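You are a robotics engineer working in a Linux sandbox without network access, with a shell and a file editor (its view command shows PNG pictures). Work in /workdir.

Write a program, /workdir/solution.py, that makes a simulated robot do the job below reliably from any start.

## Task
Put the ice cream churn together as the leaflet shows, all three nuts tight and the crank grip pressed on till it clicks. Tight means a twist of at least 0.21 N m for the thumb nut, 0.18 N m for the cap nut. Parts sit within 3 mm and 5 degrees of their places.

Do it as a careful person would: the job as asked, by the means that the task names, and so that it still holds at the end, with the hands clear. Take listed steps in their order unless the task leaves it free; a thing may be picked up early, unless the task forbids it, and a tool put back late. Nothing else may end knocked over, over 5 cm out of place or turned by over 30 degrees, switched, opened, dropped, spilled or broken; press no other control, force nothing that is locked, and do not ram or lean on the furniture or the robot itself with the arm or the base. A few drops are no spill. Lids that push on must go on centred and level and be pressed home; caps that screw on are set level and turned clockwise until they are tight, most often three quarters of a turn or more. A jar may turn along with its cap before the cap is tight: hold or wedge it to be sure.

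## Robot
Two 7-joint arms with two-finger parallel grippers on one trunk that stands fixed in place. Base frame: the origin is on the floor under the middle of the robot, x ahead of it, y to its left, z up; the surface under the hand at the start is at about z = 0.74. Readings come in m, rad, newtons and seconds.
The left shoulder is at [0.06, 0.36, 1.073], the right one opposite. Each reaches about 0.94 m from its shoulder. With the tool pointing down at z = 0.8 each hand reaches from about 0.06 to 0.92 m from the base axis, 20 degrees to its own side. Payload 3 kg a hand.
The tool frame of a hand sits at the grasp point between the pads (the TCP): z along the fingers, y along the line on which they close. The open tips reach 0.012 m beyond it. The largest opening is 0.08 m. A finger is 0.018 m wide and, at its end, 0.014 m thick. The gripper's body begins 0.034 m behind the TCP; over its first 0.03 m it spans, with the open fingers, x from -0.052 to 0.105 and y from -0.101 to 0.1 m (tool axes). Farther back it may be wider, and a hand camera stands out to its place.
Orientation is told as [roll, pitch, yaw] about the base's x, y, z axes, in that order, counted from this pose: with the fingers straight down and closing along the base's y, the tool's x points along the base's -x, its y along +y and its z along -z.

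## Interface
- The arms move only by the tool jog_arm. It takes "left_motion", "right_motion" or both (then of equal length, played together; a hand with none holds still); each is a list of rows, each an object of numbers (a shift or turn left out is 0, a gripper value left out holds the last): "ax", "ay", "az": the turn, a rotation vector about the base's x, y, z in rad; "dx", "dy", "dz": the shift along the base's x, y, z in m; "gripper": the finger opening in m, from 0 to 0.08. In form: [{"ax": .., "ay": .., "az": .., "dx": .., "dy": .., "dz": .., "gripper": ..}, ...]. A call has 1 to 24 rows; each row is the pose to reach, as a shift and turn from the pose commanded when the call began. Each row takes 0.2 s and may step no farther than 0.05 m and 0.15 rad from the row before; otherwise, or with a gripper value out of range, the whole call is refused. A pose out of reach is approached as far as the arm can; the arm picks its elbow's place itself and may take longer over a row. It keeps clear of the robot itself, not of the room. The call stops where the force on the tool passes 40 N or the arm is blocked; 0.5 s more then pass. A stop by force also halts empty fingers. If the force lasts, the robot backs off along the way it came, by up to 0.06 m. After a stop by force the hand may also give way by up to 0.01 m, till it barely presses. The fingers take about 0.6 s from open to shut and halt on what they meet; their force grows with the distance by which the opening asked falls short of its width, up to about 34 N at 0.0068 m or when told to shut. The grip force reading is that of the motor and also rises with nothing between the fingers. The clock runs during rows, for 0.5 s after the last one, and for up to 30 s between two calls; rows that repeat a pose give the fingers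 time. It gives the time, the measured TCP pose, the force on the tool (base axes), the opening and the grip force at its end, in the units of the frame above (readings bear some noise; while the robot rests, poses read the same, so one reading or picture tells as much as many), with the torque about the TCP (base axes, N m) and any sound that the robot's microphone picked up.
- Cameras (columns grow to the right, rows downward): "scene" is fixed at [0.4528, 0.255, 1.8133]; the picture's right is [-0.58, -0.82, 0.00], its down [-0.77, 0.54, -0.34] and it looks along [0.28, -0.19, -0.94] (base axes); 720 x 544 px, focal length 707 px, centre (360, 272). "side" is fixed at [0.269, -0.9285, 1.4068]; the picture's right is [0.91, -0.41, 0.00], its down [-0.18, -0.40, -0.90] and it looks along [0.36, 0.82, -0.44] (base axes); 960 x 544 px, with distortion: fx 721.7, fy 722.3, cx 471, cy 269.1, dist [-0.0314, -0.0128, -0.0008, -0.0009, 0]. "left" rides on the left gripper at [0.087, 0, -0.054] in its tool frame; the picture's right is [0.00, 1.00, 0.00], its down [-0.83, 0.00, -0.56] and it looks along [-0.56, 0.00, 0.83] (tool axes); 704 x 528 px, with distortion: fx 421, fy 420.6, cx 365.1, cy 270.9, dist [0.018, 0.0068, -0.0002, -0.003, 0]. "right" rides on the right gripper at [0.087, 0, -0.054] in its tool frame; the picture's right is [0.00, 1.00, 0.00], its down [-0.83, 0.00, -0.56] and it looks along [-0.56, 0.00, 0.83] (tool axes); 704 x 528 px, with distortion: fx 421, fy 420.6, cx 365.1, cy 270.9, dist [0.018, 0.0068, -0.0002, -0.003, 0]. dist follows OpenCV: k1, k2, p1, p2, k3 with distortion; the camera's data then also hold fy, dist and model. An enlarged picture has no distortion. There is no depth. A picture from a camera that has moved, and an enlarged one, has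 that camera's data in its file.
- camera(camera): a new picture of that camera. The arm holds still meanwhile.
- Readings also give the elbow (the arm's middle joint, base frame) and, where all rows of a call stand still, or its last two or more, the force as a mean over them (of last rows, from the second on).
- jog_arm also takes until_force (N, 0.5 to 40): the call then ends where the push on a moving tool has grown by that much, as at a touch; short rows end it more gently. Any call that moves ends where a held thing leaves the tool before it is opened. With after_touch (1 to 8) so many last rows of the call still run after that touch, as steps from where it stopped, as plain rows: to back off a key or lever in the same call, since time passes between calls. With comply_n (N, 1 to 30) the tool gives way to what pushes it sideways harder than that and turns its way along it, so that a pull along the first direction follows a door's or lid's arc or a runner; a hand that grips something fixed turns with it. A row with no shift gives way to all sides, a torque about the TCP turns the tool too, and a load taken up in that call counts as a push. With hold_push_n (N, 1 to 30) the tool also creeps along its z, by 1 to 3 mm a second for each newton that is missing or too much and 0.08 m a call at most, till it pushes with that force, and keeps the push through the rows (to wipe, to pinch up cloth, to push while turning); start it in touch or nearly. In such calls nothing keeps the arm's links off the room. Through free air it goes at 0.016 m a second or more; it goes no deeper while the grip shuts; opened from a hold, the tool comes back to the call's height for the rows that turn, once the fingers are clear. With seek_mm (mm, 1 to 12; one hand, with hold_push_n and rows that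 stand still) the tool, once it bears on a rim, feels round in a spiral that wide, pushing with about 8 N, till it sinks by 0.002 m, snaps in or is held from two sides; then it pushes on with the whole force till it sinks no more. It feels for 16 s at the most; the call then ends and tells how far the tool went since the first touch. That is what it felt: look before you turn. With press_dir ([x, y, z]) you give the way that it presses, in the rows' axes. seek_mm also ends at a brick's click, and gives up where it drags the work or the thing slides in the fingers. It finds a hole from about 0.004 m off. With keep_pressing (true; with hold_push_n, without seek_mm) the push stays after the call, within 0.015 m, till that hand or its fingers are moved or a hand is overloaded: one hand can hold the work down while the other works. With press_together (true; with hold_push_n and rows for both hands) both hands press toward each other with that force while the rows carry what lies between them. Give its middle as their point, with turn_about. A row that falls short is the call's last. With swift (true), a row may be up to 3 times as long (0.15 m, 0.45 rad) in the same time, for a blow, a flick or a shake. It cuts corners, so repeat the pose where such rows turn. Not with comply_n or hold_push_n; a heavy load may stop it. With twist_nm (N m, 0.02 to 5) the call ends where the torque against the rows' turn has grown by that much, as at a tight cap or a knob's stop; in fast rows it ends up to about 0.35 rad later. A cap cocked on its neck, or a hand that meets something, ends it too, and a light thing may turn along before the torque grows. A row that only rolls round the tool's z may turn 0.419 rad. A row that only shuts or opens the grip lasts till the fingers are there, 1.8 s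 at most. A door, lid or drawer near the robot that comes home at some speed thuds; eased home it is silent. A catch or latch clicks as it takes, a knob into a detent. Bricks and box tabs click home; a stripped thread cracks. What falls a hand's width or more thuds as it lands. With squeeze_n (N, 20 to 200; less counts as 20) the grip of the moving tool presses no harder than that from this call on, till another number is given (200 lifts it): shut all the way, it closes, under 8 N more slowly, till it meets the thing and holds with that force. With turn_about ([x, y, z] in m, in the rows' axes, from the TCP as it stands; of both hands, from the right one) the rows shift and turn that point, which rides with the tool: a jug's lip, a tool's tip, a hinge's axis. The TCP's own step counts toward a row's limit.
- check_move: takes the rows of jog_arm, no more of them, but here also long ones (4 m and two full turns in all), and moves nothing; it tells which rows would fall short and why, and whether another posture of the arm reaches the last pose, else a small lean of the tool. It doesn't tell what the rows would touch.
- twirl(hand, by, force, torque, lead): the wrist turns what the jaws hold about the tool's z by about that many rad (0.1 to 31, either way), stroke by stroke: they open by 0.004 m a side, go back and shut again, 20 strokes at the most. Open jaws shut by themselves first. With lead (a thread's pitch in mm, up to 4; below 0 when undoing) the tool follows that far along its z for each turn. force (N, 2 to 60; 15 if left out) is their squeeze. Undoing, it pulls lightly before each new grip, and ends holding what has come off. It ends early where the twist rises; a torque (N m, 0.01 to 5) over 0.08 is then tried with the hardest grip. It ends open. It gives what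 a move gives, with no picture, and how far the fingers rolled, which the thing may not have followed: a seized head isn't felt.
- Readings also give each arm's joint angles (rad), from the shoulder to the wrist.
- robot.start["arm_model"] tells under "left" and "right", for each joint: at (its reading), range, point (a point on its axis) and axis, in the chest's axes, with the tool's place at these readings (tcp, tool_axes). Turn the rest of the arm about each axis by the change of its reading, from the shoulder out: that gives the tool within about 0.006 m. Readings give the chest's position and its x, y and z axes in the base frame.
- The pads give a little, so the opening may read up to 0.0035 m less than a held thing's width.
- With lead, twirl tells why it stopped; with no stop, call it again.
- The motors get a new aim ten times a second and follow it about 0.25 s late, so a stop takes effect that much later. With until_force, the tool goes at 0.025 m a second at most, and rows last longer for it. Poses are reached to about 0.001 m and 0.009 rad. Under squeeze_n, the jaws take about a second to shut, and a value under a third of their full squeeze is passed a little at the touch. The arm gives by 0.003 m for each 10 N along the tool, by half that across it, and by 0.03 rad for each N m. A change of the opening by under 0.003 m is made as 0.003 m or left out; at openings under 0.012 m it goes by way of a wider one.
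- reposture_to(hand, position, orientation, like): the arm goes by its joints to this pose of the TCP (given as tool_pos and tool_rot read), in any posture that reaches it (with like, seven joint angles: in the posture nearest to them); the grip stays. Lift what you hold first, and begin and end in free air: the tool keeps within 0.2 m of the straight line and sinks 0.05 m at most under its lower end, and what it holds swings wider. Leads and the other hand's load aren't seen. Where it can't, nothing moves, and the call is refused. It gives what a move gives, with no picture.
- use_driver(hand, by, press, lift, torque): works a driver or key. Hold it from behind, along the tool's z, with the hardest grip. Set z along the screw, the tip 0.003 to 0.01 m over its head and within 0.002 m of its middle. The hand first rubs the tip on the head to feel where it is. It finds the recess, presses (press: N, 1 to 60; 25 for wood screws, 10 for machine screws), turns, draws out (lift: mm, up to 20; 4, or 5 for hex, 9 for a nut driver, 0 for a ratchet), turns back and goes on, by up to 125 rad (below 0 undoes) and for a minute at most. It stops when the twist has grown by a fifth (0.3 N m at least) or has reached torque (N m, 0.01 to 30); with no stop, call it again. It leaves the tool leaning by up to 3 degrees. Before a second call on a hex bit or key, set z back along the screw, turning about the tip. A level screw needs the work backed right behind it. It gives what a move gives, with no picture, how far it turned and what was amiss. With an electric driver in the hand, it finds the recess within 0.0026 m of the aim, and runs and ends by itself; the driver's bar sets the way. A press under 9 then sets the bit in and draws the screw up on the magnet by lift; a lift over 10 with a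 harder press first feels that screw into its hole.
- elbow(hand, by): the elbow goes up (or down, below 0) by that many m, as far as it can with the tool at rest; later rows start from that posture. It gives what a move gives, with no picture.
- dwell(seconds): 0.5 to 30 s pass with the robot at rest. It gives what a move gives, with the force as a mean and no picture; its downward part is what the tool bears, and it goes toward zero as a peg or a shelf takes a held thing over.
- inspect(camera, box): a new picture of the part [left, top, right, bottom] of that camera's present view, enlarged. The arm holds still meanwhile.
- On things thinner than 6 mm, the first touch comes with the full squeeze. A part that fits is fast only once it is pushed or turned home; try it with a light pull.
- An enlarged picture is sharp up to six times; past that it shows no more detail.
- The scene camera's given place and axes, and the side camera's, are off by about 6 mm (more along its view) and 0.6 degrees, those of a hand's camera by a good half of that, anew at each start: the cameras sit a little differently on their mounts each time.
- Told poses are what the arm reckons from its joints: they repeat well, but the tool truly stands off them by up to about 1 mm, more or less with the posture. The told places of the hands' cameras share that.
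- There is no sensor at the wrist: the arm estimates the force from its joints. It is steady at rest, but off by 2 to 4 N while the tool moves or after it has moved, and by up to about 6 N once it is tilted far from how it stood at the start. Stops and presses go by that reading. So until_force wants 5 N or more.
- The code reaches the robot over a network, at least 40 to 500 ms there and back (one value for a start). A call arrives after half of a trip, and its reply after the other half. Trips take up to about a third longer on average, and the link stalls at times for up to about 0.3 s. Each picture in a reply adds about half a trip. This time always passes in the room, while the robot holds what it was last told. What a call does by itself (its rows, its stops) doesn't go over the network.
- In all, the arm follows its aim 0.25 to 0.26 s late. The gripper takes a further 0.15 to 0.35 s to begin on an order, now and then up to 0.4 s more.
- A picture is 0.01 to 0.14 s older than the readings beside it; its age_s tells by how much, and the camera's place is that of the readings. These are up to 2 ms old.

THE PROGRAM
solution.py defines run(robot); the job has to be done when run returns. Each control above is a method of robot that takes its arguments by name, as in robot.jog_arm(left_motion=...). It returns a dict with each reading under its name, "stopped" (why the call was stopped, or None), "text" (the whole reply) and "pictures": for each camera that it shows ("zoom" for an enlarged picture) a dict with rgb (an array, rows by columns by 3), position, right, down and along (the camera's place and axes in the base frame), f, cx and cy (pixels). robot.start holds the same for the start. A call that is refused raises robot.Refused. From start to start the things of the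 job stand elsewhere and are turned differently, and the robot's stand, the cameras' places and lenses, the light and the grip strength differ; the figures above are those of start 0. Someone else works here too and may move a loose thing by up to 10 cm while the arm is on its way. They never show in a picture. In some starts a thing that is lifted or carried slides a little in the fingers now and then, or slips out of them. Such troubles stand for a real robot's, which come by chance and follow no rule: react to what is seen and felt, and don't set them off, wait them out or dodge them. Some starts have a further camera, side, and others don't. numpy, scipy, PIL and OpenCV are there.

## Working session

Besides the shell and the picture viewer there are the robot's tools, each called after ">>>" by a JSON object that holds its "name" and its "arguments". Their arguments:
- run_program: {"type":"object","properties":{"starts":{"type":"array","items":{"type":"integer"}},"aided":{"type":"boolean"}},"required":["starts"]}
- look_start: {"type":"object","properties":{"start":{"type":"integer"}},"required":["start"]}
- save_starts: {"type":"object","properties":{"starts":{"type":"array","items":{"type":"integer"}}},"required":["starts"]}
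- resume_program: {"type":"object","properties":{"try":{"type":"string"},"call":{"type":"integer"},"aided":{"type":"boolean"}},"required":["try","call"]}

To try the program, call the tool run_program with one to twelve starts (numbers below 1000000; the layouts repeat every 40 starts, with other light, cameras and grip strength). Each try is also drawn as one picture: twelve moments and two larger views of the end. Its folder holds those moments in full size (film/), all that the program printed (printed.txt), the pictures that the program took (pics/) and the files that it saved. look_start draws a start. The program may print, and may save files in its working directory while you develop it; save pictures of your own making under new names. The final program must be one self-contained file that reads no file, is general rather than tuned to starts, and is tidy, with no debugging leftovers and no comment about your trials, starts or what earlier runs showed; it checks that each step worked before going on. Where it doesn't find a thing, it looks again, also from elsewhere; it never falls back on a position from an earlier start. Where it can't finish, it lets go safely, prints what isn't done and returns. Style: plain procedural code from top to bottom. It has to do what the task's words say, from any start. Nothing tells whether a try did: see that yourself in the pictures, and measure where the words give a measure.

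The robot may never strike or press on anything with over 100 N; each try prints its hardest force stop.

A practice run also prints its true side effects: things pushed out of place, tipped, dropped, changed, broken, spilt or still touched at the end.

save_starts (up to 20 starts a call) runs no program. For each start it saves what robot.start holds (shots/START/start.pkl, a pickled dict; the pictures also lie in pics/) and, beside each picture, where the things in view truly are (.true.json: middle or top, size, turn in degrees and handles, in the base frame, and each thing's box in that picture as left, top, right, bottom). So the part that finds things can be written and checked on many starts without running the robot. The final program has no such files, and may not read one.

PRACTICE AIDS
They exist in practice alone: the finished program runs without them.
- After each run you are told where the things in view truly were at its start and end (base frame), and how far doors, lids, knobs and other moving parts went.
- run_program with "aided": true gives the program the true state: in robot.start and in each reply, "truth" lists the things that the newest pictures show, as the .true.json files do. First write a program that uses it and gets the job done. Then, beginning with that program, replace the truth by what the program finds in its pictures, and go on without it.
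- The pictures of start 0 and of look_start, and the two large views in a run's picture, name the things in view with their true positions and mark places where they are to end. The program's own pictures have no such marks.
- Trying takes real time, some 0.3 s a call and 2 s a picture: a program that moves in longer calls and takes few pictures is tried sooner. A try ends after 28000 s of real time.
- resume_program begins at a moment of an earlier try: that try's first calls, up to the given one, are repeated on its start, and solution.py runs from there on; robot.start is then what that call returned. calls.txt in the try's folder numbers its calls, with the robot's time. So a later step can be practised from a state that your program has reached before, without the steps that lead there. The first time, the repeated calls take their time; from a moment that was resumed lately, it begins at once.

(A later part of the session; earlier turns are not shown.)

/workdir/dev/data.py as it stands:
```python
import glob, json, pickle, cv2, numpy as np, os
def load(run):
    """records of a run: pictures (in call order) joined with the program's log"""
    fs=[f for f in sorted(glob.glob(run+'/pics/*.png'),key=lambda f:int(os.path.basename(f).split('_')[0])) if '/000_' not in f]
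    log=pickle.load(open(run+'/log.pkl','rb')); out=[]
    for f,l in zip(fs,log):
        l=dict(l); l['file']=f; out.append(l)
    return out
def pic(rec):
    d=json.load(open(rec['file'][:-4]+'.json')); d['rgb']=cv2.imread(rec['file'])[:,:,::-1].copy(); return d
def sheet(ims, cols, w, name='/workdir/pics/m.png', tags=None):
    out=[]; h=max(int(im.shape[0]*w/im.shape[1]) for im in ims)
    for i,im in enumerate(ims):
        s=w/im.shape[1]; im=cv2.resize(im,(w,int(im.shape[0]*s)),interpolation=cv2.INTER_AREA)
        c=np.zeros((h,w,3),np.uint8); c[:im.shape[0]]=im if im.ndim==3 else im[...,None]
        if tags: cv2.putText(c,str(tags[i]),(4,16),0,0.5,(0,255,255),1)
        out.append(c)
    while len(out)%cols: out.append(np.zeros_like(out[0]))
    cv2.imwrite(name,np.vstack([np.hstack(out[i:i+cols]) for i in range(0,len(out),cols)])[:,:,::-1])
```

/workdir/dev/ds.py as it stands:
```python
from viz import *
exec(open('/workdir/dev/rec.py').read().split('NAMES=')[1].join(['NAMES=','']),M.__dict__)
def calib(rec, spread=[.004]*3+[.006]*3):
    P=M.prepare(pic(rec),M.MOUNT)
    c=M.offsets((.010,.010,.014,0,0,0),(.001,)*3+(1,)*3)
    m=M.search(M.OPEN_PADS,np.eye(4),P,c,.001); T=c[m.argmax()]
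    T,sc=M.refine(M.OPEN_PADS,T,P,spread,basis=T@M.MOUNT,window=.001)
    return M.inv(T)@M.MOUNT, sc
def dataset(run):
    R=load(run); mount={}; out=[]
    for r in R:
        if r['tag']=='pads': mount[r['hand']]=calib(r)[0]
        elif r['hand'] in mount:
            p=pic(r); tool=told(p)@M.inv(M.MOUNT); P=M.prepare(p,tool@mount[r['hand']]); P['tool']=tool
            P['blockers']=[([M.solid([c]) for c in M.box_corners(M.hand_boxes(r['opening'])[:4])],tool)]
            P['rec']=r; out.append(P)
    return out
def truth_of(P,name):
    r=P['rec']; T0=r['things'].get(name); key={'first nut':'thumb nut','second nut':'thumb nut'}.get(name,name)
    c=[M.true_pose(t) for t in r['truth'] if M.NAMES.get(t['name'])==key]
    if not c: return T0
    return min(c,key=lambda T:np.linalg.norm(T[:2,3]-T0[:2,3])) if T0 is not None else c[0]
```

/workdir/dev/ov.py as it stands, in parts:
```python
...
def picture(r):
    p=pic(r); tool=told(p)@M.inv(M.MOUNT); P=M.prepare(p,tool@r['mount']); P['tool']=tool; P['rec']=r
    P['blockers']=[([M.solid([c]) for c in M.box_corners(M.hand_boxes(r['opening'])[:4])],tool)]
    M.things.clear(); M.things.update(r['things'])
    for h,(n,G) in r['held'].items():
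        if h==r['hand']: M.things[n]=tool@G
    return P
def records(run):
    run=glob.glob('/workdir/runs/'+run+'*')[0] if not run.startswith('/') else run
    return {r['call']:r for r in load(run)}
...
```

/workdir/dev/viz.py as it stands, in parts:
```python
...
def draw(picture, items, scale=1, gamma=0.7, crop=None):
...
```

>>> {"name": "run_program", "arguments": {"starts": [1,2,3,5,6,7,11,13,14,16,17,20], "aided": true}}

```text
start 1: the program ran to its end; ended at 1422 s after 737 calls; force stops 0; side effects: none; picture: runs/024_start1/film.png
truly, at the start (base frame, m): churn tub middle [0.785, 0.153, 0.821], turned -96.0 degrees; churn canister middle [0.61, 0.302, 0.79], turned -75.0 degrees; dasher middle [0.77, 0.354, 0.82], turned -107.0 degrees; canister lid middle [0.839, 0.51, 0.753], turned -117.0 degrees; churn bridge middle [0.679, -0.014, 0.746], turned -10.0 degrees; churn crank middle [0.855, -0.095, 0.758], turned -100.0 degrees; thumb nut middle [0.628, -0.116, 0.747], turned -108.0 degrees; thumb nut middle [0.681, -0.15, 0.747], turned -93.0 degrees; cap nut middle [0.733, -0.127, 0.75], turned -83.0 degrees; crank grip middle [0.822, -0.208, 0.763], turned -80.0 degrees; dasher stand middle [0.77, 0.354, 0.751], turned -107.0 degrees
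truly, at the end (base frame, m): churn tub middle [0.785, 0.153, 0.821], turned -96.0 degrees; churn canister middle [0.786, 0.153, 0.804], turned -97.0 degrees; dasher middle [0.786, 0.153, 0.834], turned -159.0 degrees; canister lid middle [0.786, 0.153, 0.859], turned -166.0 degrees; churn bridge middle [0.786, 0.154, 0.882], turned -96.0 degrees; churn crank middle [0.774, 0.178, 0.907], turned 111.0 degrees; thumb nut middle [0.796, 0.249, 0.901], turned -81.0 degrees; thumb nut middle [0.774, 0.058, 0.901], turned 23.0 degrees; cap nut middle [0.732, 0.179, 0.778], turned -55.0 degrees; crank grip middle [0.761, 0.206, 0.92], turned -127.0 degrees; dasher stand middle [0.77, 0.354, 0.751], turned -107.0 degrees; jar lid middle [0.676, -0.705, 0.76], turned -90.0 degrees
ss on the grip: the fingers did not get hold of the grip
Not done: press on the grip
                                                                                                                                                                                                                                                                                                                                                                                                                                                                                                                                                                                                                                                                                                                                                                                                                                                                                                                                                                                                                                                                                                                                                                                                                                                
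END 8 seated

start 2: the program ran to its end; ended at 1466 s after 1028 calls; force stops 0; side effects: none; picture: runs/024_start2/film.png
truly, at the start (base frame, m): churn tub middle [0.763, 0.146, 0.821], turned -92.0 degrees; churn canister middle [0.612, 0.369, 0.79], turned -80.0 degrees; dasher middle [0.755, 0.318, 0.82], turned -98.0 degrees; canister lid middle [0.756, 0.498, 0.753], turned -105.0 degrees; churn bridge middle [0.716, -0.014, 0.746], turned -1.0 degrees; churn crank middle [0.818, -0.101, 0.758], turned -96.0 degrees; thumb nut middle [0.578, -0.064, 0.747], turned -103.0 degrees; thumb nut middle [0.687, -0.139, 0.747], turned -87.0 degrees; cap nut middle [0.754, -0.109, 0.75], turned -101.0 degrees; crank grip middle [0.814, -0.204, 0.763], turned -95.0 degrees; dasher stand middle [0.755, 0.318, 0.751], turned -98.0 degrees
truly, at the end (base frame, m): churn tub middle [0.763, 0.145, 0.821], turned -91.0 degrees; churn canister middle [0.763, 0.144, 0.804], turned -158.0 degrees; dasher middle [0.762, 0.144, 0.834], turned -54.0 degrees; canister lid middle [0.763, 0.145, 0.859], turned -169.0 degrees; churn bridge middle [0.762, 0.145, 0.882], turned -91.0 degrees; churn crank middle [0.737, 0.129, 0.905], turned -142.0 degrees; thumb nut middle [0.761, 0.049, 0.901], turned -107.0 degrees; thumb nut middle [0.765, 0.241, 0.901], turned -137.0 degrees; cap nut middle [0.761, 0.144, 0.918], turned -27.0 degrees; crank grip middle [0.673, -0.102, 0.763], turned -105.0 degrees; dasher stand middle [0.755, 0.318, 0.751], turned -98.0 degrees; jar lid middle [0.676, -0.705, 0.76], turned -90.0 degrees
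0.0 -0.1 1.0) turn=(-11.0 -29.5 -0.7)  ERR(1.5 0.2 -1.8)
Not done: press on the grip
                                                                                                                                                                                                                                                                                                                                                                                                                                                                                                                                                                                                                                                                                                                                                                                                                                                                                                                                                                                                                                                                                                                                                                                                                                                
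END 8 seated

start 3: the program ran to its end; ended at 1111 s after 565 calls; force stops 0; side effects: none; picture: runs/024_start3/film.png
truly, at the start (base frame, m): churn tub middle [0.757, 0.17, 0.821], turned -89.0 degrees; churn canister middle [0.615, 0.374, 0.79], turned -83.0 degrees; dasher middle [0.745, 0.352, 0.82], turned -97.0 degrees; canister lid middle [0.77, 0.502, 0.753], turned -125.0 degrees; churn bridge middle [0.753, -0.041, 0.746], turned -6.0 degrees; churn crank middle [0.872, -0.132, 0.758], turned -111.0 degrees; thumb nut middle [0.735, 0.023, 0.747], turned -90.0 degrees; thumb nut middle [0.628, -0.129, 0.747], turned -124.0 degrees; cap nut middle [0.686, -0.127, 0.75], turned -81.0 degrees; crank grip middle [0.689, -0.186, 0.763], turned -76.0 degrees; dasher stand middle [0.745, 0.352, 0.751], turned -97.0 degrees
truly, at the end (base frame, m): churn tub middle [0.755, 0.189, 0.821], turned -89.0 degrees; churn canister middle [0.756, 0.19, 0.804], turned -158.0 degrees; dasher middle [0.756, 0.189, 0.834], turned -65.0 degrees; canister lid middle [0.756, 0.19, 0.859], turned 176.0 degrees; churn bridge middle [0.755, 0.19, 0.882], turned 91.0 degrees; churn crank middle [0.729, 0.178, 0.905], turned -154.0 degrees; thumb nut middle [0.756, 0.093, 0.901], turned -148.0 degrees; thumb nut middle [0.754, 0.285, 0.901], turned -135.0 degrees; cap nut middle [0.701, 0.21, 0.776], turned -176.0 degrees; crank grip middle [0.699, 0.165, 0.913], turned -132.0 degrees; dasher stand middle [0.745, 0.351, 0.751], turned -97.0 degrees; jar lid middle [0.676, -0.705, 0.76], turned -90.0 degrees
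ing to press on the grip: the grip is nowhere to be seen
Not done: press on the grip
                                                                                                                                                                                                                                                                                                                                                                                                                                                                                                                                                                                                                                                                                                                                                                                                                                                                                                                                                                                                                                                                                                                                                                                                                                                
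END 8 seated

start 5: the program ran to its end; ended at 1196 s after 667 calls; force stops 0; side effects: ch crank on the floor; ch grip on the floor; picture: runs/024_start5/film.png
truly, at the start (base frame, m): churn tub middle [0.787, 0.154, 0.821], turned -88.0 degrees; churn canister middle [0.617, 0.241, 0.79], turned -94.0 degrees; dasher middle [0.792, 0.333, 0.82], turned -105.0 degrees; canister lid middle [0.658, 0.441, 0.753], turned -58.0 degrees; churn bridge middle [0.698, -0.029, 0.746], turned -2.0 degrees; churn crank middle [0.855, -0.113, 0.758], turned -102.0 degrees; thumb nut middle [0.672, -0.099, 0.747], turned -73.0 degrees; thumb nut middle [0.598, -0.128, 0.747], turned -106.0 degrees; cap nut middle [0.756, -0.147, 0.75], turned -97.0 degrees; crank grip middle [0.766, -0.211, 0.763], turned -69.0 degrees; dasher stand middle [0.792, 0.333, 0.751], turned -105.0 degrees
truly, at the end (base frame, m): churn tub middle [0.776, 0.151, 0.821], turned -93.0 degrees; churn canister middle [0.777, 0.15, 0.804], turned -172.0 degrees; dasher middle [0.777, 0.15, 0.834], turned -61.0 degrees; canister lid middle [0.777, 0.15, 0.859], turned -119.0 degrees; churn bridge middle [0.777, 0.15, 0.882], turned -93.0 degrees; churn crank middle [0.478, -0.532, 0.013], turned -72.0 degrees; thumb nut middle [0.781, 0.247, 0.901], turned -71.0 degrees; thumb nut middle [0.771, 0.055, 0.901], turned -49.0 degrees; cap nut middle [0.736, 0.192, 0.782], turned -38.0 degrees; crank grip middle [0.472, -0.565, 0.012], turned -86.0 degrees; dasher stand middle [0.792, 0.333, 0.751], turned -105.0 degrees; jar lid middle [0.676, -0.705, 0.76], turned -90.0 degrees
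4.4 1.9 -0.5)
  [text] 666 heard: thud, thud, thud, thud
Not done: press on the grip
                                                                                                                                                                                                                                                                                                                                                                                                                                                                                                                                                                                                                                                                                                                                                                                                                                                                                                                                                                                                                                                                                                                                                                                                                                                
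END 8 seated

start 6: the program ran to its end; ended at 192 s after 67 calls; force stops 0; side effects: none; picture: runs/024_start6/film.png
truly, at the start (base frame, m): churn tub middle [0.715, 0.146, 0.821], turned -101.0 degrees; churn canister middle [0.636, 0.33, 0.79], turned -89.0 degrees; dasher middle [0.829, 0.337, 0.82], turned -79.0 degrees; canister lid middle [0.805, 0.504, 0.753], turned -53.0 degrees; churn bridge middle [0.711, -0.043, 0.746], turned 5.0 degrees; churn crank middle [0.81, -0.157, 0.758], turned -93.0 degrees; thumb nut middle [0.628, -0.108, 0.747], turned -82.0 degrees; thumb nut middle [0.75, -0.231, 0.747], turned -62.0 degrees; cap nut middle [0.73, -0.138, 0.75], turned -84.0 degrees; crank grip middle [0.681, -0.158, 0.763], turned -122.0 degrees
truly, at the end (base frame, m): churn tub middle [0.715, 0.146, 0.821], turned -101.0 degrees; churn canister middle [0.686, 0.431, 0.785], turned -25.0 degrees; dasher middle [0.829, 0.337, 0.82], turned -79.0 degrees; canister lid middle [0.805, 0.504, 0.753], turned -53.0 degrees; churn bridge middle [0.711, -0.043, 0.746], turned 5.0 degrees; churn crank middle [0.81, -0.157, 0.758], turned -93.0 degrees; thumb nut middle [0.628, -0.108, 0.747], turned -82.0 degrees; thumb nut middle [0.75, -0.231, 0.747], turned -62.0 degrees; cap nut middle [0.73, -0.138, 0.75], turned -84.0 degrees; crank grip middle [0.681, -0.158, 0.763], turned -122.0 degrees; jar lid middle [0.676, -0.705, 0.76], turned -90.0 degrees
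ghten the second thumb nut; put on the crank; tighten the cap nut; press on the grip
                                                                                                                                                                                                                                                                                                                                                                                                                                                                                                                                                                                                                                                                                                                                                                                                                                                                                                                                                                                                                                                                                                                                                                                                                                                
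END 0 seated

start 7: the program ran to its end; ended at 1133 s after 699 calls; force stops 0; side effects: none; picture: runs/024_start7/film.png
truly, at the start (base frame, m): churn tub middle [0.731, 0.159, 0.821], turned -95.0 degrees; churn canister middle [0.623, 0.358, 0.79], turned -91.0 degrees; dasher middle [0.738, 0.351, 0.82], turned -82.0 degrees; canister lid middle [0.802, 0.481, 0.753], turned -76.0 degrees; churn bridge middle [0.693, -0.028, 0.746], turned 5.0 degrees; churn crank middle [0.888, -0.067, 0.758], turned -111.0 degrees; thumb nut middle [0.601, -0.085, 0.747], turned -96.0 degrees; thumb nut middle [0.66, -0.137, 0.747], turned -91.0 degrees; cap nut middle [0.719, -0.104, 0.75], turned -101.0 degrees; crank grip middle [0.851, -0.206, 0.763], turned -69.0 degrees; dasher stand middle [0.738, 0.351, 0.751], turned -82.0 degrees
truly, at the end (base frame, m): churn tub middle [0.731, 0.159, 0.821], turned -95.0 degrees; churn canister middle [0.732, 0.159, 0.804], turned -172.0 degrees; dasher middle [0.732, 0.159, 0.834], turned -65.0 degrees; canister lid middle [0.732, 0.159, 0.859], turned -142.0 degrees; churn bridge middle [0.732, 0.159, 0.882], turned 85.0 degrees; churn crank middle [0.704, 0.148, 0.905], turned -153.0 degrees; thumb nut middle [0.723, 0.064, 0.901], turned -156.0 degrees; thumb nut middle [0.74, 0.255, 0.901], turned -140.0 degrees; cap nut middle [0.731, 0.159, 0.918], turned -83.0 degrees; crank grip middle [0.674, 0.137, 0.913], turned -151.0 degrees; dasher stand middle [0.738, 0.351, 0.751], turned -82.0 degrees; jar lid middle [0.676, -0.705, 0.76], turned -90.0 degrees
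900.0 y-95.4 t0.0] off=(-0.8 0.2 0.0)  ERR(8.2 -2.1 14.0)
The churn is put together.
                                                                                                                                                                                                                                                                                                                                                                                                                                                                                                                                                                                                                                                                                                                                                                                                                                                                                                                                                                                                                                                                                                                                                                                                                                                
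END 9 seated

start 11: the program ran to its end; ended at 721 s after 303 calls; force stops 0; side effects: none; picture: runs/024_start11/film.png
truly, at the start (base frame, m): churn tub middle [0.795, 0.133, 0.821], turned -86.0 degrees; churn canister middle [0.617, 0.29, 0.79], turned -67.0 degrees; dasher middle [0.813, 0.342, 0.82], turned -51.0 degrees; canister lid middle [0.794, 0.484, 0.753], turned -104.0 degrees; churn bridge middle [0.731, -0.038, 0.746], turned -2.0 degrees; churn crank middle [0.826, -0.124, 0.758], turned -96.0 degrees; thumb nut middle [0.622, -0.114, 0.747], turned -85.0 degrees; thumb nut middle [0.641, -0.183, 0.747], turned -106.0 degrees; cap nut middle [0.735, -0.106, 0.75], turned -100.0 degrees; crank grip middle [0.692, -0.194, 0.763], turned -60.0 degrees; dasher stand middle [0.813, 0.342, 0.751], turned -51.0 degrees
truly, at the end (base frame, m): churn tub middle [0.772, 0.143, 0.821], turned -92.0 degrees; churn canister middle [0.772, 0.142, 0.804], turned -146.0 degrees; dasher middle [0.772, 0.142, 0.834], turned -94.0 degrees; canister lid middle [0.773, 0.142, 0.859], turned -167.0 degrees; churn bridge middle [0.772, 0.142, 0.882], turned -93.0 degrees; churn crank middle [0.826, -0.124, 0.758], turned -96.0 degrees; thumb nut middle [0.768, 0.047, 0.901], turned -92.0 degrees; thumb nut middle [0.658, -0.141, 0.747], turned -63.0 degrees; cap nut middle [0.76, -0.279, 0.75], turned 40.0 degrees; crank grip middle [0.699, -0.3, 0.763], turned -60.0 degrees; jar lid middle [0.676, -0.705, 0.76], turned -90.0 degrees; dasher stand middle [0.813, 0.342, 0.751], turned -51.0 degrees
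ghten the second thumb nut; put on the crank; tighten the cap nut; press on the grip
                                                                                                                                                                                                                                                                                                                                                                                                                                                                                                                                                                                                                                                                                                                                                                                                                                                                                                                                                                                                                                                                                                                                                                                                                                                
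END 5 seated

start 13: the program ran to its end; ended at 1111 s after 528 calls; force stops 0; side effects: none; picture: runs/024_start13/film.png
truly, at the start (base frame, m): churn tub middle [0.733, 0.153, 0.821], turned -92.0 degrees; churn canister middle [0.635, 0.35, 0.79], turned -103.0 degrees; dasher middle [0.764, 0.351, 0.82], turned -103.0 degrees; canister lid middle [0.735, 0.508, 0.753], turned -100.0 degrees; churn bridge middle [0.753, -0.002, 0.746], turned 1.0 degrees; churn crank middle [0.784, -0.177, 0.758], turned -86.0 degrees; thumb nut middle [0.631, -0.07, 0.747], turned -71.0 degrees; thumb nut middle [0.576, -0.055, 0.747], turned -57.0 degrees; cap nut middle [0.73, -0.065, 0.75], turned -91.0 degrees; crank grip middle [0.84, -0.154, 0.763], turned -69.0 degrees
truly, at the end (base frame, m): churn tub middle [0.765, 0.173, 0.821], turned -87.0 degrees; churn canister middle [0.766, 0.174, 0.804], turned -26.0 degrees; dasher middle [0.765, 0.174, 0.834], turned -68.0 degrees; canister lid middle [0.765, 0.174, 0.86], turned -159.0 degrees; churn bridge middle [0.765, 0.173, 0.882], turned 94.0 degrees; churn crank middle [0.737, 0.163, 0.904], turned -157.0 degrees; thumb nut middle [0.77, 0.078, 0.901], turned -87.0 degrees; thumb nut middle [0.759, 0.269, 0.901], turned -28.0 degrees; cap nut middle [0.763, 0.173, 0.917], turned -84.0 degrees; crank grip middle [0.707, 0.152, 0.912], turned -55.0 degrees; dasher stand middle [0.764, 0.351, 0.751], turned -103.0 degrees; jar lid middle [0.676, -0.705, 0.76], turned -90.0 degrees
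g to press on the grip: neither hand can get at the grip
Not done: press on the grip
                                                                                                                                                                                                                                                                                                                                                                                                                                                                                                                                                                                                                                                                                                                                                                                                                                                                                                                                                                                                                                                                                                                                                                                                                                                
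END 8 seated

start 14: the program ran to its end; ended at 829 s after 490 calls; force stops 0; side effects: none; picture: runs/024_start14/film.png
truly, at the start (base frame, m): churn tub middle [0.749, 0.157, 0.821], turned -85.0 degrees; churn canister middle [0.673, 0.349, 0.79], turned -77.0 degrees; dasher middle [0.848, 0.374, 0.82], turned -95.0 degrees; canister lid middle [0.808, 0.501, 0.753], turned -114.0 degrees; churn bridge middle [0.738, -0.026, 0.746], turned -13.0 degrees; churn crank middle [0.795, -0.185, 0.758], turned -78.0 degrees; thumb nut middle [0.596, -0.123, 0.747], turned -82.0 degrees; thumb nut middle [0.688, -0.146, 0.747], turned -97.0 degrees; cap nut middle [0.763, -0.106, 0.75], turned -83.0 degrees; crank grip middle [0.609, -0.18, 0.763], turned -126.0 degrees; dasher stand middle [0.848, 0.374, 0.751], turned -95.0 degrees
truly, at the end (base frame, m): churn tub middle [0.772, 0.176, 0.821], turned -79.0 degrees; churn canister middle [0.773, 0.176, 0.804], turned 9.0 degrees; dasher middle [0.773, 0.176, 0.834], turned -70.0 degrees; canister lid middle [0.773, 0.176, 0.859], turned 179.0 degrees; churn bridge middle [0.773, 0.176, 0.882], turned -79.0 degrees; churn crank middle [0.745, 0.165, 0.905], turned -159.0 degrees; thumb nut middle [0.79, 0.082, 0.901], turned -35.0 degrees; thumb nut middle [0.754, 0.271, 0.901], turned -141.0 degrees; cap nut middle [0.772, 0.175, 0.917], turned -96.0 degrees; crank grip middle [0.715, 0.155, 0.913], turned 150.0 degrees; jar lid middle [0.676, -0.705, 0.76], turned -90.0 degrees
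g to press on the grip: neither hand can get at the grip
Not done: press on the grip
                                                                                                                                                                                                                                                                                                                                                                                                                                                                                                                                                                                                                                                                                                                                                                                                                                                                                                                                                                                                                                                                                                                                                                                                                                                
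END 8 seated

start 16: the program ran to its end; ended at 953 s after 611 calls; force stops 0; side effects: none; picture: runs/024_start16/film.png
truly, at the start (base frame, m): churn tub middle [0.772, 0.144, 0.821], turned -81.0 degrees; churn canister middle [0.679, 0.331, 0.79], turned -98.0 degrees; dasher middle [0.796, 0.335, 0.82], turned -80.0 degrees; canister lid middle [0.774, 0.513, 0.753], turned -122.0 degrees; churn bridge middle [0.706, -0.023, 0.746], turned 0.0 degrees; churn crank middle [0.909, -0.122, 0.758], turned -95.0 degrees; thumb nut middle [0.617, -0.076, 0.747], turned -71.0 degrees; thumb nut middle [0.697, -0.226, 0.747], turned -93.0 degrees; cap nut middle [0.807, -0.111, 0.75], turned -59.0 degrees; crank grip middle [0.726, -0.146, 0.763], turned -88.0 degrees; dasher stand middle [0.796, 0.335, 0.751], turned -80.0 degrees
truly, at the end (base frame, m): churn tub middle [0.761, 0.141, 0.821], turned -86.0 degrees; churn canister middle [0.762, 0.141, 0.804], turned -34.0 degrees; dasher middle [0.762, 0.141, 0.834], turned -62.0 degrees; canister lid middle [0.762, 0.141, 0.859], turned -178.0 degrees; churn bridge middle [0.761, 0.141, 0.882], turned -85.0 degrees; churn crank middle [0.735, 0.128, 0.905], turned -150.0 degrees; thumb nut middle [0.768, 0.045, 0.901], turned -41.0 degrees; thumb nut middle [0.754, 0.236, 0.901], turned -145.0 degrees; cap nut middle [0.76, 0.14, 0.917], turned 32.0 degrees; crank grip middle [0.706, 0.114, 0.913], turned -145.0 degrees; dasher stand middle [0.796, 0.335, 0.751], turned -80.0 degrees; jar lid middle [0.676, -0.705, 0.76], turned -90.0 degrees
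g to press on the grip: neither hand can get at the grip
Not done: press on the grip
                                                                                                                                                                                                                                                                                                                                                                                                                                                                                                                                                                                                                                                                                                                                                                                                                                                                                                                                                                                                                                                                                                                                                                                                                                                
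END 8 seated

start 17: the program ran to its end; ended at 1070 s after 498 calls; force stops 0; side effects: none; picture: runs/024_start17/film.png
truly, at the start (base frame, m): churn tub middle [0.751, 0.143, 0.821], turned -90.0 degrees; churn canister middle [0.62, 0.322, 0.79], turned -104.0 degrees; dasher middle [0.78, 0.342, 0.82], turned -109.0 degrees; canister lid middle [0.698, 0.481, 0.753], turned -101.0 degrees; churn bridge middle [0.721, -0.021, 0.746], turned 8.0 degrees; churn crank middle [0.796, -0.161, 0.758], turned -76.0 degrees; thumb nut middle [0.643, -0.097, 0.747], turned -102.0 degrees; thumb nut middle [0.618, -0.197, 0.747], turned -107.0 degrees; cap nut middle [0.719, -0.122, 0.75], turned -68.0 degrees; crank grip middle [0.741, -0.229, 0.763], turned -113.0 degrees; dasher stand middle [0.78, 0.342, 0.751], turned -109.0 degrees
truly, at the end (base frame, m): churn tub middle [0.75, 0.143, 0.821], turned -90.0 degrees; churn canister middle [0.751, 0.143, 0.804], turned -178.0 degrees; dasher middle [0.751, 0.142, 0.834], turned -72.0 degrees; canister lid middle [0.752, 0.142, 0.859], turned -163.0 degrees; churn bridge middle [0.75, 0.142, 0.882], turned 91.0 degrees; churn crank middle [0.723, 0.133, 0.905], turned -160.0 degrees; thumb nut middle [0.751, 0.047, 0.901], turned -100.0 degrees; thumb nut middle [0.75, 0.239, 0.901], turned -90.0 degrees; cap nut middle [0.75, 0.142, 0.917], turned 153.0 degrees; crank grip middle [0.692, 0.124, 0.913], turned -165.0 degrees; dasher stand middle [0.781, 0.341, 0.751], turned -109.0 degrees; jar lid middle [0.676, -0.705, 0.76], turned -90.0 degrees
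g to press on the grip: neither hand can get at the grip
Not done: press on the grip
                                                                                                                                                                                                                                                                                                                                                                                                                                                                                                                                                                                                                                                                                                                                                                                                                                                                                                                                                                                                                                                                                                                                                                                                                                                
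END 8 seated

start 20: the program ran to its end; ended at 884 s after 489 calls; force stops 0; side effects: ch crank on the floor; ch grip on the floor; picture: runs/024_start20/film.png
truly, at the start (base frame, m): churn tub middle [0.738, 0.134, 0.821], turned -79.0 degrees; churn canister middle [0.635, 0.331, 0.79], turned -100.0 degrees; dasher middle [0.88, 0.335, 0.82], turned -95.0 degrees; canister lid middle [0.824, 0.462, 0.753], turned -121.0 degrees; churn bridge middle [0.78, -0.041, 0.746], turned -1.0 degrees; churn crank middle [0.885, -0.125, 0.758], turned -97.0 degrees; thumb nut middle [0.569, -0.07, 0.747], turned -94.0 degrees; thumb nut middle [0.677, -0.208, 0.747], turned -113.0 degrees; cap nut middle [0.646, -0.112, 0.75], turned -75.0 degrees; crank grip middle [0.714, -0.15, 0.763], turned -116.0 degrees; dasher stand middle [0.88, 0.335, 0.751], turned -95.0 degrees
truly, at the end (base frame, m): churn tub middle [0.696, 0.136, 0.821], turned -83.0 degrees; churn canister middle [0.697, 0.136, 0.804], turned 146.0 degrees; dasher middle [0.698, 0.137, 0.834], turned -64.0 degrees; canister lid middle [0.698, 0.136, 0.859], turned -175.0 degrees; churn bridge middle [0.697, 0.136, 0.882], turned 97.0 degrees; churn crank middle [0.366, -0.201, 0.013], turned -170.0 degrees; thumb nut middle [0.708, 0.041, 0.901], turned -107.0 degrees; thumb nut middle [0.685, 0.231, 0.901], turned -23.0 degrees; cap nut middle [0.652, 0.173, 0.776], turned 153.0 degrees; crank grip middle [0.34, -0.222, 0.012], turned -170.0 degrees; jar lid middle [0.676, -0.705, 0.76], turned -90.0 degrees
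ss on the grip: the crank is not to be seen on the shaft
Not done: press on the grip
                                                                                                                                                                                                                                                                                                                                                                                                                                                                                                                                                                                                                                                                                                                                                                                                                                                                                                                                                                                                                                                                                                                                                                                                                                                
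END 8 seated
```

```bash
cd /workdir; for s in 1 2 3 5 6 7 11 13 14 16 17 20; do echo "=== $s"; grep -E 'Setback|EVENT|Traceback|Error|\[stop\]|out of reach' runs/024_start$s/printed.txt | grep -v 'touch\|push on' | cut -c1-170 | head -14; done
```

```text
=== 1
  [stop] 74 stopped in row 5 (left hand): the held thing left the tool; the commanded pose is now the measured one
Setback while trying to press on the lid: the lid slipped out of the fingers
  EVENT the lid slipped out of the fingers left [837.6 509.4 938.4 y-179.8 t8.5] right [469.9 -419.9 1029.8 y180.0 t0.1] tub [785.0 151.9 740.0 y-96.2 t0.0]
  EVENT truth lid [0.834, 0.525, 0.753] yaw -116.0 tilt 0 [0.74, 0.765]
Setback while trying to press on the grip: the grip does not go to its place
Setback while trying to press on the grip: the grip does not go to its place
Setback while trying to press on the grip: the grip does not sit in its place
Setback while trying to press on the grip: the crank is not to be seen on the shaft
Setback while trying to press on the grip: the grip does not sit in its place
Setback while trying to press on the grip: the fingers did not get hold of the grip
=== 2
Setback while trying to press on the grip: the grip does not go to its place
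Setback while trying to press on the grip: the grip does not go to its place
Setback while trying to press on the grip: the grip does not go to its place
Setback while trying to press on the grip: the grip does not go to its place
Setback while trying to press on the grip: the grip does not go to its place
Setback while trying to press on the grip: the grip does not go to its place
=== 3
Setback while trying to press on the grip: the grip does not sit in its place
Setback while trying to press on the grip: the crank is not to be seen on the shaft
Setback while trying to press on the grip: neither hand can get at the grip
Setback while trying to press on the grip: neither hand can get at the grip
Setback while trying to press on the grip: neither hand can get at the grip
Setback while trying to press on the grip: the grip is nowhere to be seen
=== 5
  [stop] 80 stopped in row 5 (left hand): the held thing left the tool; the commanded pose is now the measured one
Setback while trying to press on the lid: the lid slipped out of the fingers
  EVENT the lid slipped out of the fingers left [658.2 441.2 818.0 y180.0 t0.2] right [469.7 -420.3 1030.2 y-179.9 t0.0] tub [777.3 150.3 740.0 y-93.5 t0.0]
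  EVENT truth lid [0.656, 0.441, 0.753] yaw -57.0 tilt 0 [0.74, 0.765]
  [stop] 337 stopped in row 4 (left hand): the held thing left the tool; the commanded pose is now the measured one
Setback while trying to press on the grip: the grip slipped out of the fingers
  EVENT the grip slipped out of the fingers left [659.7 -120.5 920.4 y-179.8 t0.3] right [470.4 -419.9 1031.1 y179.6 t0.2] tub [776.8 150.8 740.0 y-93.6 t0.0]
  EVENT truth grip [0.586, -0.131, 0.752] yaw 169.0 tilt 87 [0.735, 0.769]
Setback while trying to press on the grip: the grip does not go to its place
Setback while trying to press on the grip: the grip does not sit in its place
Setback while trying to press on the grip: the grip does not sit in its place
Setback while trying to press on the grip: the crank is not to be seen on the shaft
Setback while trying to press on the grip: the crank is not to be seen on the shaft
=== 6
  [stop] 19 stopped in row 7 (left hand): the held thing left the tool; the commanded pose is now the measured one
Setback while trying to seat the canister: the canister slipped out of the fingers
  EVENT the canister slipped out of the fingers left [624.3 285.6 1039.0 y165.1 t0.1] right [469.6 -419.8 1029.8 y180.0 t0.1] tub [715.8 145.1 740.0 y-101.2 t0.0]
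  EVENT truth canister [0.686, 0.431, 0.785] yaw -25.0 tilt 90 [0.725, 0.845]
Setback while trying to seat the canister: neither hand can get at the canister
Setback while trying to seat the canister: neither hand can get at the canister
Setback while trying to seat the canister: neither hand can get at the canister
Setback while trying to seat the canister: neither hand can get at the canister
Setback while trying to seat the canister: neither hand can get at the canister
=== 7
Setback while trying to lay on the bridge: the bridge does not sit in its place
Setback while trying to press on the grip: the grip does not go to its place
Setback while trying to press on the grip: the grip does not go to its place
Setback while trying to press on the grip: the grip does not sit in its place
Setback while trying to press on the grip: neither hand can get at the grip
Setback while trying to press on the grip: neither hand can get at the grip
=== 11
  [stop] 159 stopped in row 11 (left hand): the held thing left the tool; the commanded pose is now the measured one
Setback while trying to tighten the first thumb nut: the first nut slipped out of the fingers
  EVENT the first nut slipped out of the fingers left [696.5 -32.0 938.3 y120.9 t0.2] right [469.7 -420.0 1030.4 y180.0 t0.0] tub [772.3 142.5 740.0 y-92.8 t0.0]
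  EVENT truth first nut [0.677, -0.055, 0.747] yaw -101.0 tilt 0 [0.74, 0.755]
  EVENT truth first nut [0.641, -0.183, 0.747] yaw -106.0 tilt 0 [0.74, 0.755]
  [stop] 203 stopped in row 8 (right hand): the held thing left the tool; the commanded pose is now the measured one
Setback while trying to tighten the second thumb nut: the second nut slipped out of the fingers
  EVENT the second nut slipped out of the fingers left [469.9 419.5 1029.4 y179.9 t0.2] right [620.6 -159.6 796.2 y-156.1 t8.6] tub [772.0 142.7 740.0 y-93.0 t0.0]
  EVENT truth second nut [0.768, 0.047, 0.901] yaw -92.0 tilt 0 [0.894, 0.909]
  EVENT truth second nut [0.658, -0.141, 0.747] yaw -63.0 tilt 180 [0.74, 0.755]
Setback while trying to tighten the second thumb nut: neither hand can get at the second nut
Setback while trying to tighten the second thumb nut: neither hand can get at the second nut
Setback while trying to tighten the second thumb nut: neither hand can get at the second nut
Setback while trying to tighten the second thumb nut: neither hand can get at the second nut
=== 13
Setback while trying to press on the grip: the grip does not sit in its place
Setback while trying to press on the grip: neither hand can get at the grip
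Setback while trying to press on the grip: neither hand can get at the grip
Setback while trying to press on the grip: neither hand can get at the grip
Setback while trying to press on the grip: neither hand can get at the grip
Setback while trying to press on the grip: neither hand can get at the grip
=== 14
  [stop] 158 stopped in row 1 (left hand): the held thing left the tool; the commanded pose is now the measured one
Setback while trying to tighten the first thumb nut: the first nut slipped out of the fingers
  EVENT the first nut slipped out of the fingers left [596.0 -122.9 813.5 y68.3 t0.0] right [469.2 -420.1 1030.1 y-179.9 t0.2] tub [772.4 175.8 740.0 y-78.9 t0.0]
  EVENT truth first nut [0.595, -0.123, 0.747] yaw -82.0 tilt 0 [0.74, 0.755]
  EVENT truth first nut [0.688, -0.146, 0.747] yaw -97.0 tilt 0 [0.74, 0.755]
Setback while trying to press on the grip: the grip does not sit in its place
Setback while trying to press on the grip: neither hand can get at the grip
Setback while trying to press on the grip: the grip does not sit in its place
Setback while trying to press on the grip: neither hand can get at the grip
Setback while trying to press on the grip: neither hand can get at the grip
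Setback while trying to press on the grip: neither hand can get at the grip
=== 16
Setback while trying to press on the grip: the grip does not go to its place
Setback while trying to press on the grip: the grip does not sit in its place
Setback while trying to press on the grip: neither hand can get at the grip
Setback while trying to press on the grip: neither hand can get at the grip
Setback while trying to press on the grip: the grip does not sit in its place
Setback while trying to press on the grip: neither hand can get at the grip
=== 17
Setback while trying to press on the grip: the grip does not sit in its place
Setback while trying to press on the grip: neither hand can get at the grip
Setback while trying to press on the grip: neither hand can get at the grip
Setback while trying to press on the grip: neither hand can get at the grip
Setback while trying to press on the grip: neither hand can get at the grip
Setback while trying to press on the grip: neither hand can get at the grip
=== 20
  [stop] 86 stopped in row 1 (left hand): the held thing left the tool; the commanded pose is now the measured one
Setback while trying to press on the lid: the lid slipped out of the fingers
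  EVENT the lid slipped out of the fingers left [824.3 462.1 832.9 y180.0 t0.1] right [469.5 -420.5 1030.4 y179.9 t0.0] tub [696.4 135.3 740.0 y-83.2 t0.0]
  EVENT truth lid [0.827, 0.47, 0.753] yaw -121.0 tilt 0 [0.74, 0.765]
  [stop] 162 stopped in row 4 (left hand): the held thing left the tool; the commanded pose is now the measured one
Setback while trying to lay on the bridge: the bridge slipped out of the fingers
  EVENT the bridge slipped out of the fingers left [719.1 -57.9 897.6 y133.3 t0.2] right [470.0 -419.2 1030.1 y179.9 t0.3] tub [696.6 135.4 740.0 y-83.3 t0.0]
  EVENT truth bridge [0.722, -0.062, 0.746] yaw 129.0 tilt 0 [0.74, 0.752]
  [stop] 249 stopped in row 5 (left hand): the held thing left the tool; the commanded pose is now the measured one
Setback while trying to tighten the second thumb nut: the second nut slipped out of the fingers
  EVENT the second nut slipped out of the fingers left [620.0 -159.8 811.1 y36.9 t0.5] right [470.0 -419.3 1030.4 y-179.7 t0.2] tub [696.7 136.5 740.0 y-83.7 t0.0]
  EVENT truth second nut [0.708, 0.041, 0.901] yaw -107.0 tilt 0 [0.894, 0.909]
  EVENT truth second nut [0.62, -0.16, 0.747] yaw -112.0 tilt 0 [0.74, 0.755]
Setback while trying to press on the grip: the grip does not sit in its place
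```

```bash
cd /workdir && grep -v '^ *$' runs/024_start6/printed.txt | cut -c1-200 | grep -v ' near ' | tail -60
```

```text
5 t6 find cap nut 0.83 [729.2 -137.8 740.0 y66.4 t0.0] all=0.83  ERR(-0.8 0.2 -0.0) 0.4
5 t6 find grip 0.82 [680.1 -158.6 740.0 y-0.0 t0.0] all=0.82  ERR(-0.9 -0.6 -0.0)
8 t19 close tub 0.61 [715.8 145.1 740.0 y-101.2 t0.0] off=(-1.3 0.3 0.0)  ERR(0.8 -0.9 0.0) -0.2
8 t19 plan tub tub 1.41 [715.8 145.1 740.0 y-101.2 t0.0] shift=(0.0 0.0 0.0)  ERR(0.8 -0.9 0.0) -0.2
8 t19 == seat the canister 
11 t27 close canister 0.71 [635.5 328.3 740.0 y0.0 t0.0] off=(-0.7 0.3 -0.0)  ERR(-0.5 -1.7 -0.0)
17 t37 pick canister 0.0040 [635.5 328.3 740.0 y0.0 t0.0] hand=left cost=-0.33 lean=0.0000 x=-0.0113  ERR(-0.5 -1.7 -0.0)
  [stop] 19 stopped in row 7 (left hand): the held thing left the tool; the commanded pose is now the measured one
  [text] 19 heard: thud
Setback while trying to seat the canister: the canister slipped out of the fingers
  EVENT the canister slipped out of the fingers left [624.3 285.6 1039.0 y165.1 t0.1] right [469.6 -419.8 1029.8 y180.0 t0.1] tub [715.8 145.1 740.0 y-101.2 t0.0]
19 t40 == seat the canister 
  EVENT truth canister [0.686, 0.431, 0.785] yaw -25.0 tilt 90 [0.725, 0.845]
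21 t43 find canister 0.44 [944.6 109.8 784.9 y-171.6 t90.0] all=0.37 0.44  ERR(258.6 -321.2 59.9)
24 t55 calibrate right 0.72 
26 t57 find canister 0.53 [965.3 55.6 784.9 y18.1 t90.0] all=0.33 0.53  ERR(279.3 -375.4 59.9)
30 t67 close tub 0.61 [715.9 145.0 740.0 y-101.2 t0.0] off=(0.1 -0.1 0.0)  ERR(0.9 -1.0 0.0) -0.2
30 t67 plan move canister inf None None 
30 t67 plan move canister inf None None 
30 t67 plan move canister inf None None 
30 t67 plan move canister inf None None 
Setback while trying to seat the canister: neither hand can get at the canister
30 t67 == seat the canister 
32 t74 find canister 0.44 [960.0 38.1 784.9 y20.2 t90.0] all=0.37 0.44  ERR(274.0 -392.9 59.9)
35 t86 find canister 0.52 [971.8 54.9 784.9 y13.9 t90.0] all=0.32 0.52  ERR(285.8 -376.1 59.9)
39 t96 close tub 0.61 [716.0 145.0 740.0 y-101.2 t0.0] off=(0.2 0.0 0.0)  ERR(1.0 -1.0 0.0) -0.2
39 t96 plan move canister inf None None 
39 t96 plan move canister inf None None 
39 t96 plan move canister inf None None 
39 t96 plan move canister inf None None 
Setback while trying to seat the canister: neither hand can get at the canister
39 t96 == seat the canister 
41 t103 find canister 0.50 [948.9 74.3 784.9 y17.9 t90.0] all=0.38 0.50  ERR(262.9 -356.7 59.9)
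44 t115 find canister 0.54 [965.0 55.2 784.9 y18.1 t90.0] all=0.33 0.54  ERR(279.0 -375.8 59.9)
48 t125 close tub 0.61 [715.9 145.2 740.0 y-101.2 t0.0] off=(-0.1 0.1 0.0)  ERR(0.9 -0.8 0.0) -0.2
48 t125 plan move canister inf None None 
48 t125 plan move canister inf None None 
48 t125 plan move canister inf None None 
48 t125 plan move canister inf None None 
Setback while trying to seat the canister: neither hand can get at the canister
48 t125 == seat the canister 
50 t132 find canister 0.52 [948.5 75.3 784.9 y18.0 t90.0] all=0.36 0.52  ERR(262.5 -355.7 59.9)
53 t144 find canister 0.54 [965.2 55.1 784.9 y18.1 t90.0] all=0.33 0.54  ERR(279.2 -375.9 59.9)
57 t154 close tub 0.61 [715.9 145.0 740.0 y-101.2 t0.0] off=(0.0 -0.2 0.0)  ERR(0.9 -1.0 0.0) -0.2
57 t154 plan move canister inf None None 
57 t154 plan move canister inf None None 
57 t154 plan move canister inf None None 
57 t154 plan move canister inf None None 
Setback while trying to seat the canister: neither hand can get at the canister
57 t154 == seat the canister 
59 t161 find canister 0.51 [948.8 74.3 784.9 y17.9 t90.0] all=0.37 0.51  ERR(262.8 -356.7 59.9)
62 t173 find canister 0.53 [965.3 55.5 784.9 y18.1 t90.0] all=0.34 0.53  ERR(279.3 -375.5 59.9)
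66 t184 close tub 0.58 [716.2 145.0 740.0 y-101.2 t0.0] off=(0.2 -0.0 0.0)  ERR(1.2 -1.0 0.0) -0.2
66 t184 plan move canister inf None None 
66 t184 plan move canister inf None None 
66 t184 plan move canister inf None None 
66 t184 plan move canister inf None None 
Setback while trying to seat the canister: neither hand can get at the canister
Not done: seat the canister; seat the dasher; press on the lid; lay on the bridge; tighten the first thumb nut; tighten the second thumb nut; put on the crank; tighten the cap nut; press on the grip
END 0 seated
```

```bash
cd /workdir && cat dev/viz.py | head -60; python3 - <<'E'
import sys; sys.path.insert(0,'dev')
from ov import *
R=records('024_start6')
ims=[draw(picture(R[c]),[]) for c in (21,26,30)]
ims.append(cv2.cvtColor(cv2.imread(sorted(glob.glob('runs/024_start6/film/*'))[-1]),cv2.COLOR_BGR2RGB))
sheet(ims,2,700)
E
ls runs/024_start6/film
```

```text
import sys, glob, types, cv2, numpy as np
sys.path.insert(0,'/workdir/dev')
from data import *
np.set_printoptions(precision=4,suppress=True,linewidth=220)
def source(upto=99):
    return ''.join(open(f).read() for f in sorted(glob.glob('/workdir/src/*.py')) if int(f.split('/')[-1][:2])<=upto)
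M=types.ModuleType('M'); exec(compile(source(),'solution','exec'),M.__dict__)
def told(p):
    T=np.eye(4); T[:3,:3]=M.Rotation.from_matrix(np.array([p['right'],p['down'],p['along']]).T).as_matrix(); T[:3,3]=p['position']; return T
def draw(picture, items, scale=1, gamma=0.7, crop=None):
    im=(255*(np.clip(picture['rgb'],0,255)/255.)**gamma).astype(np.uint8)
    im=cv2.resize(im,None,fx=scale,fy=scale,interpolation=cv2.INTER_CUBIC); allp=[]
    for k,(shape,pose) in enumerate(items):
        pts,_,_=M.edges(shape,pose,picture,500)
        if not len(pts): continue
        uv=(M.project(picture,M.apply(pose,pts))+.5)*scale-.5; allp.append(uv)
        for u,v in uv: cv2.circle(im,(int(u*16),int(v*16)),12,[(0,255,255),(0,255,0),(80,80,255),(255,0,255)][k%4],-1,cv2.LINE_AA,4)
    if crop and allp:
        uv=np.vstack(allp); c=(uv.min(0)+uv.max(0))/2; w=max((uv.max(0)-uv.min(0))*[1,4/3])/2*crop
        A=np.array([[1,0,w-c[0]],[0,1,w*.75-c[1]]]); im=cv2.warpAffine(im,A,(int(2*w),int(1.5*w)))
    return im
00_0s.png
01_19s.png
02_33s.png
03_52s.png
04_74s.png
05_93s.png
06_103s.png
07_122s.png
08_141s.png
09_161s.png
10_181s.png
11_192s.png
```

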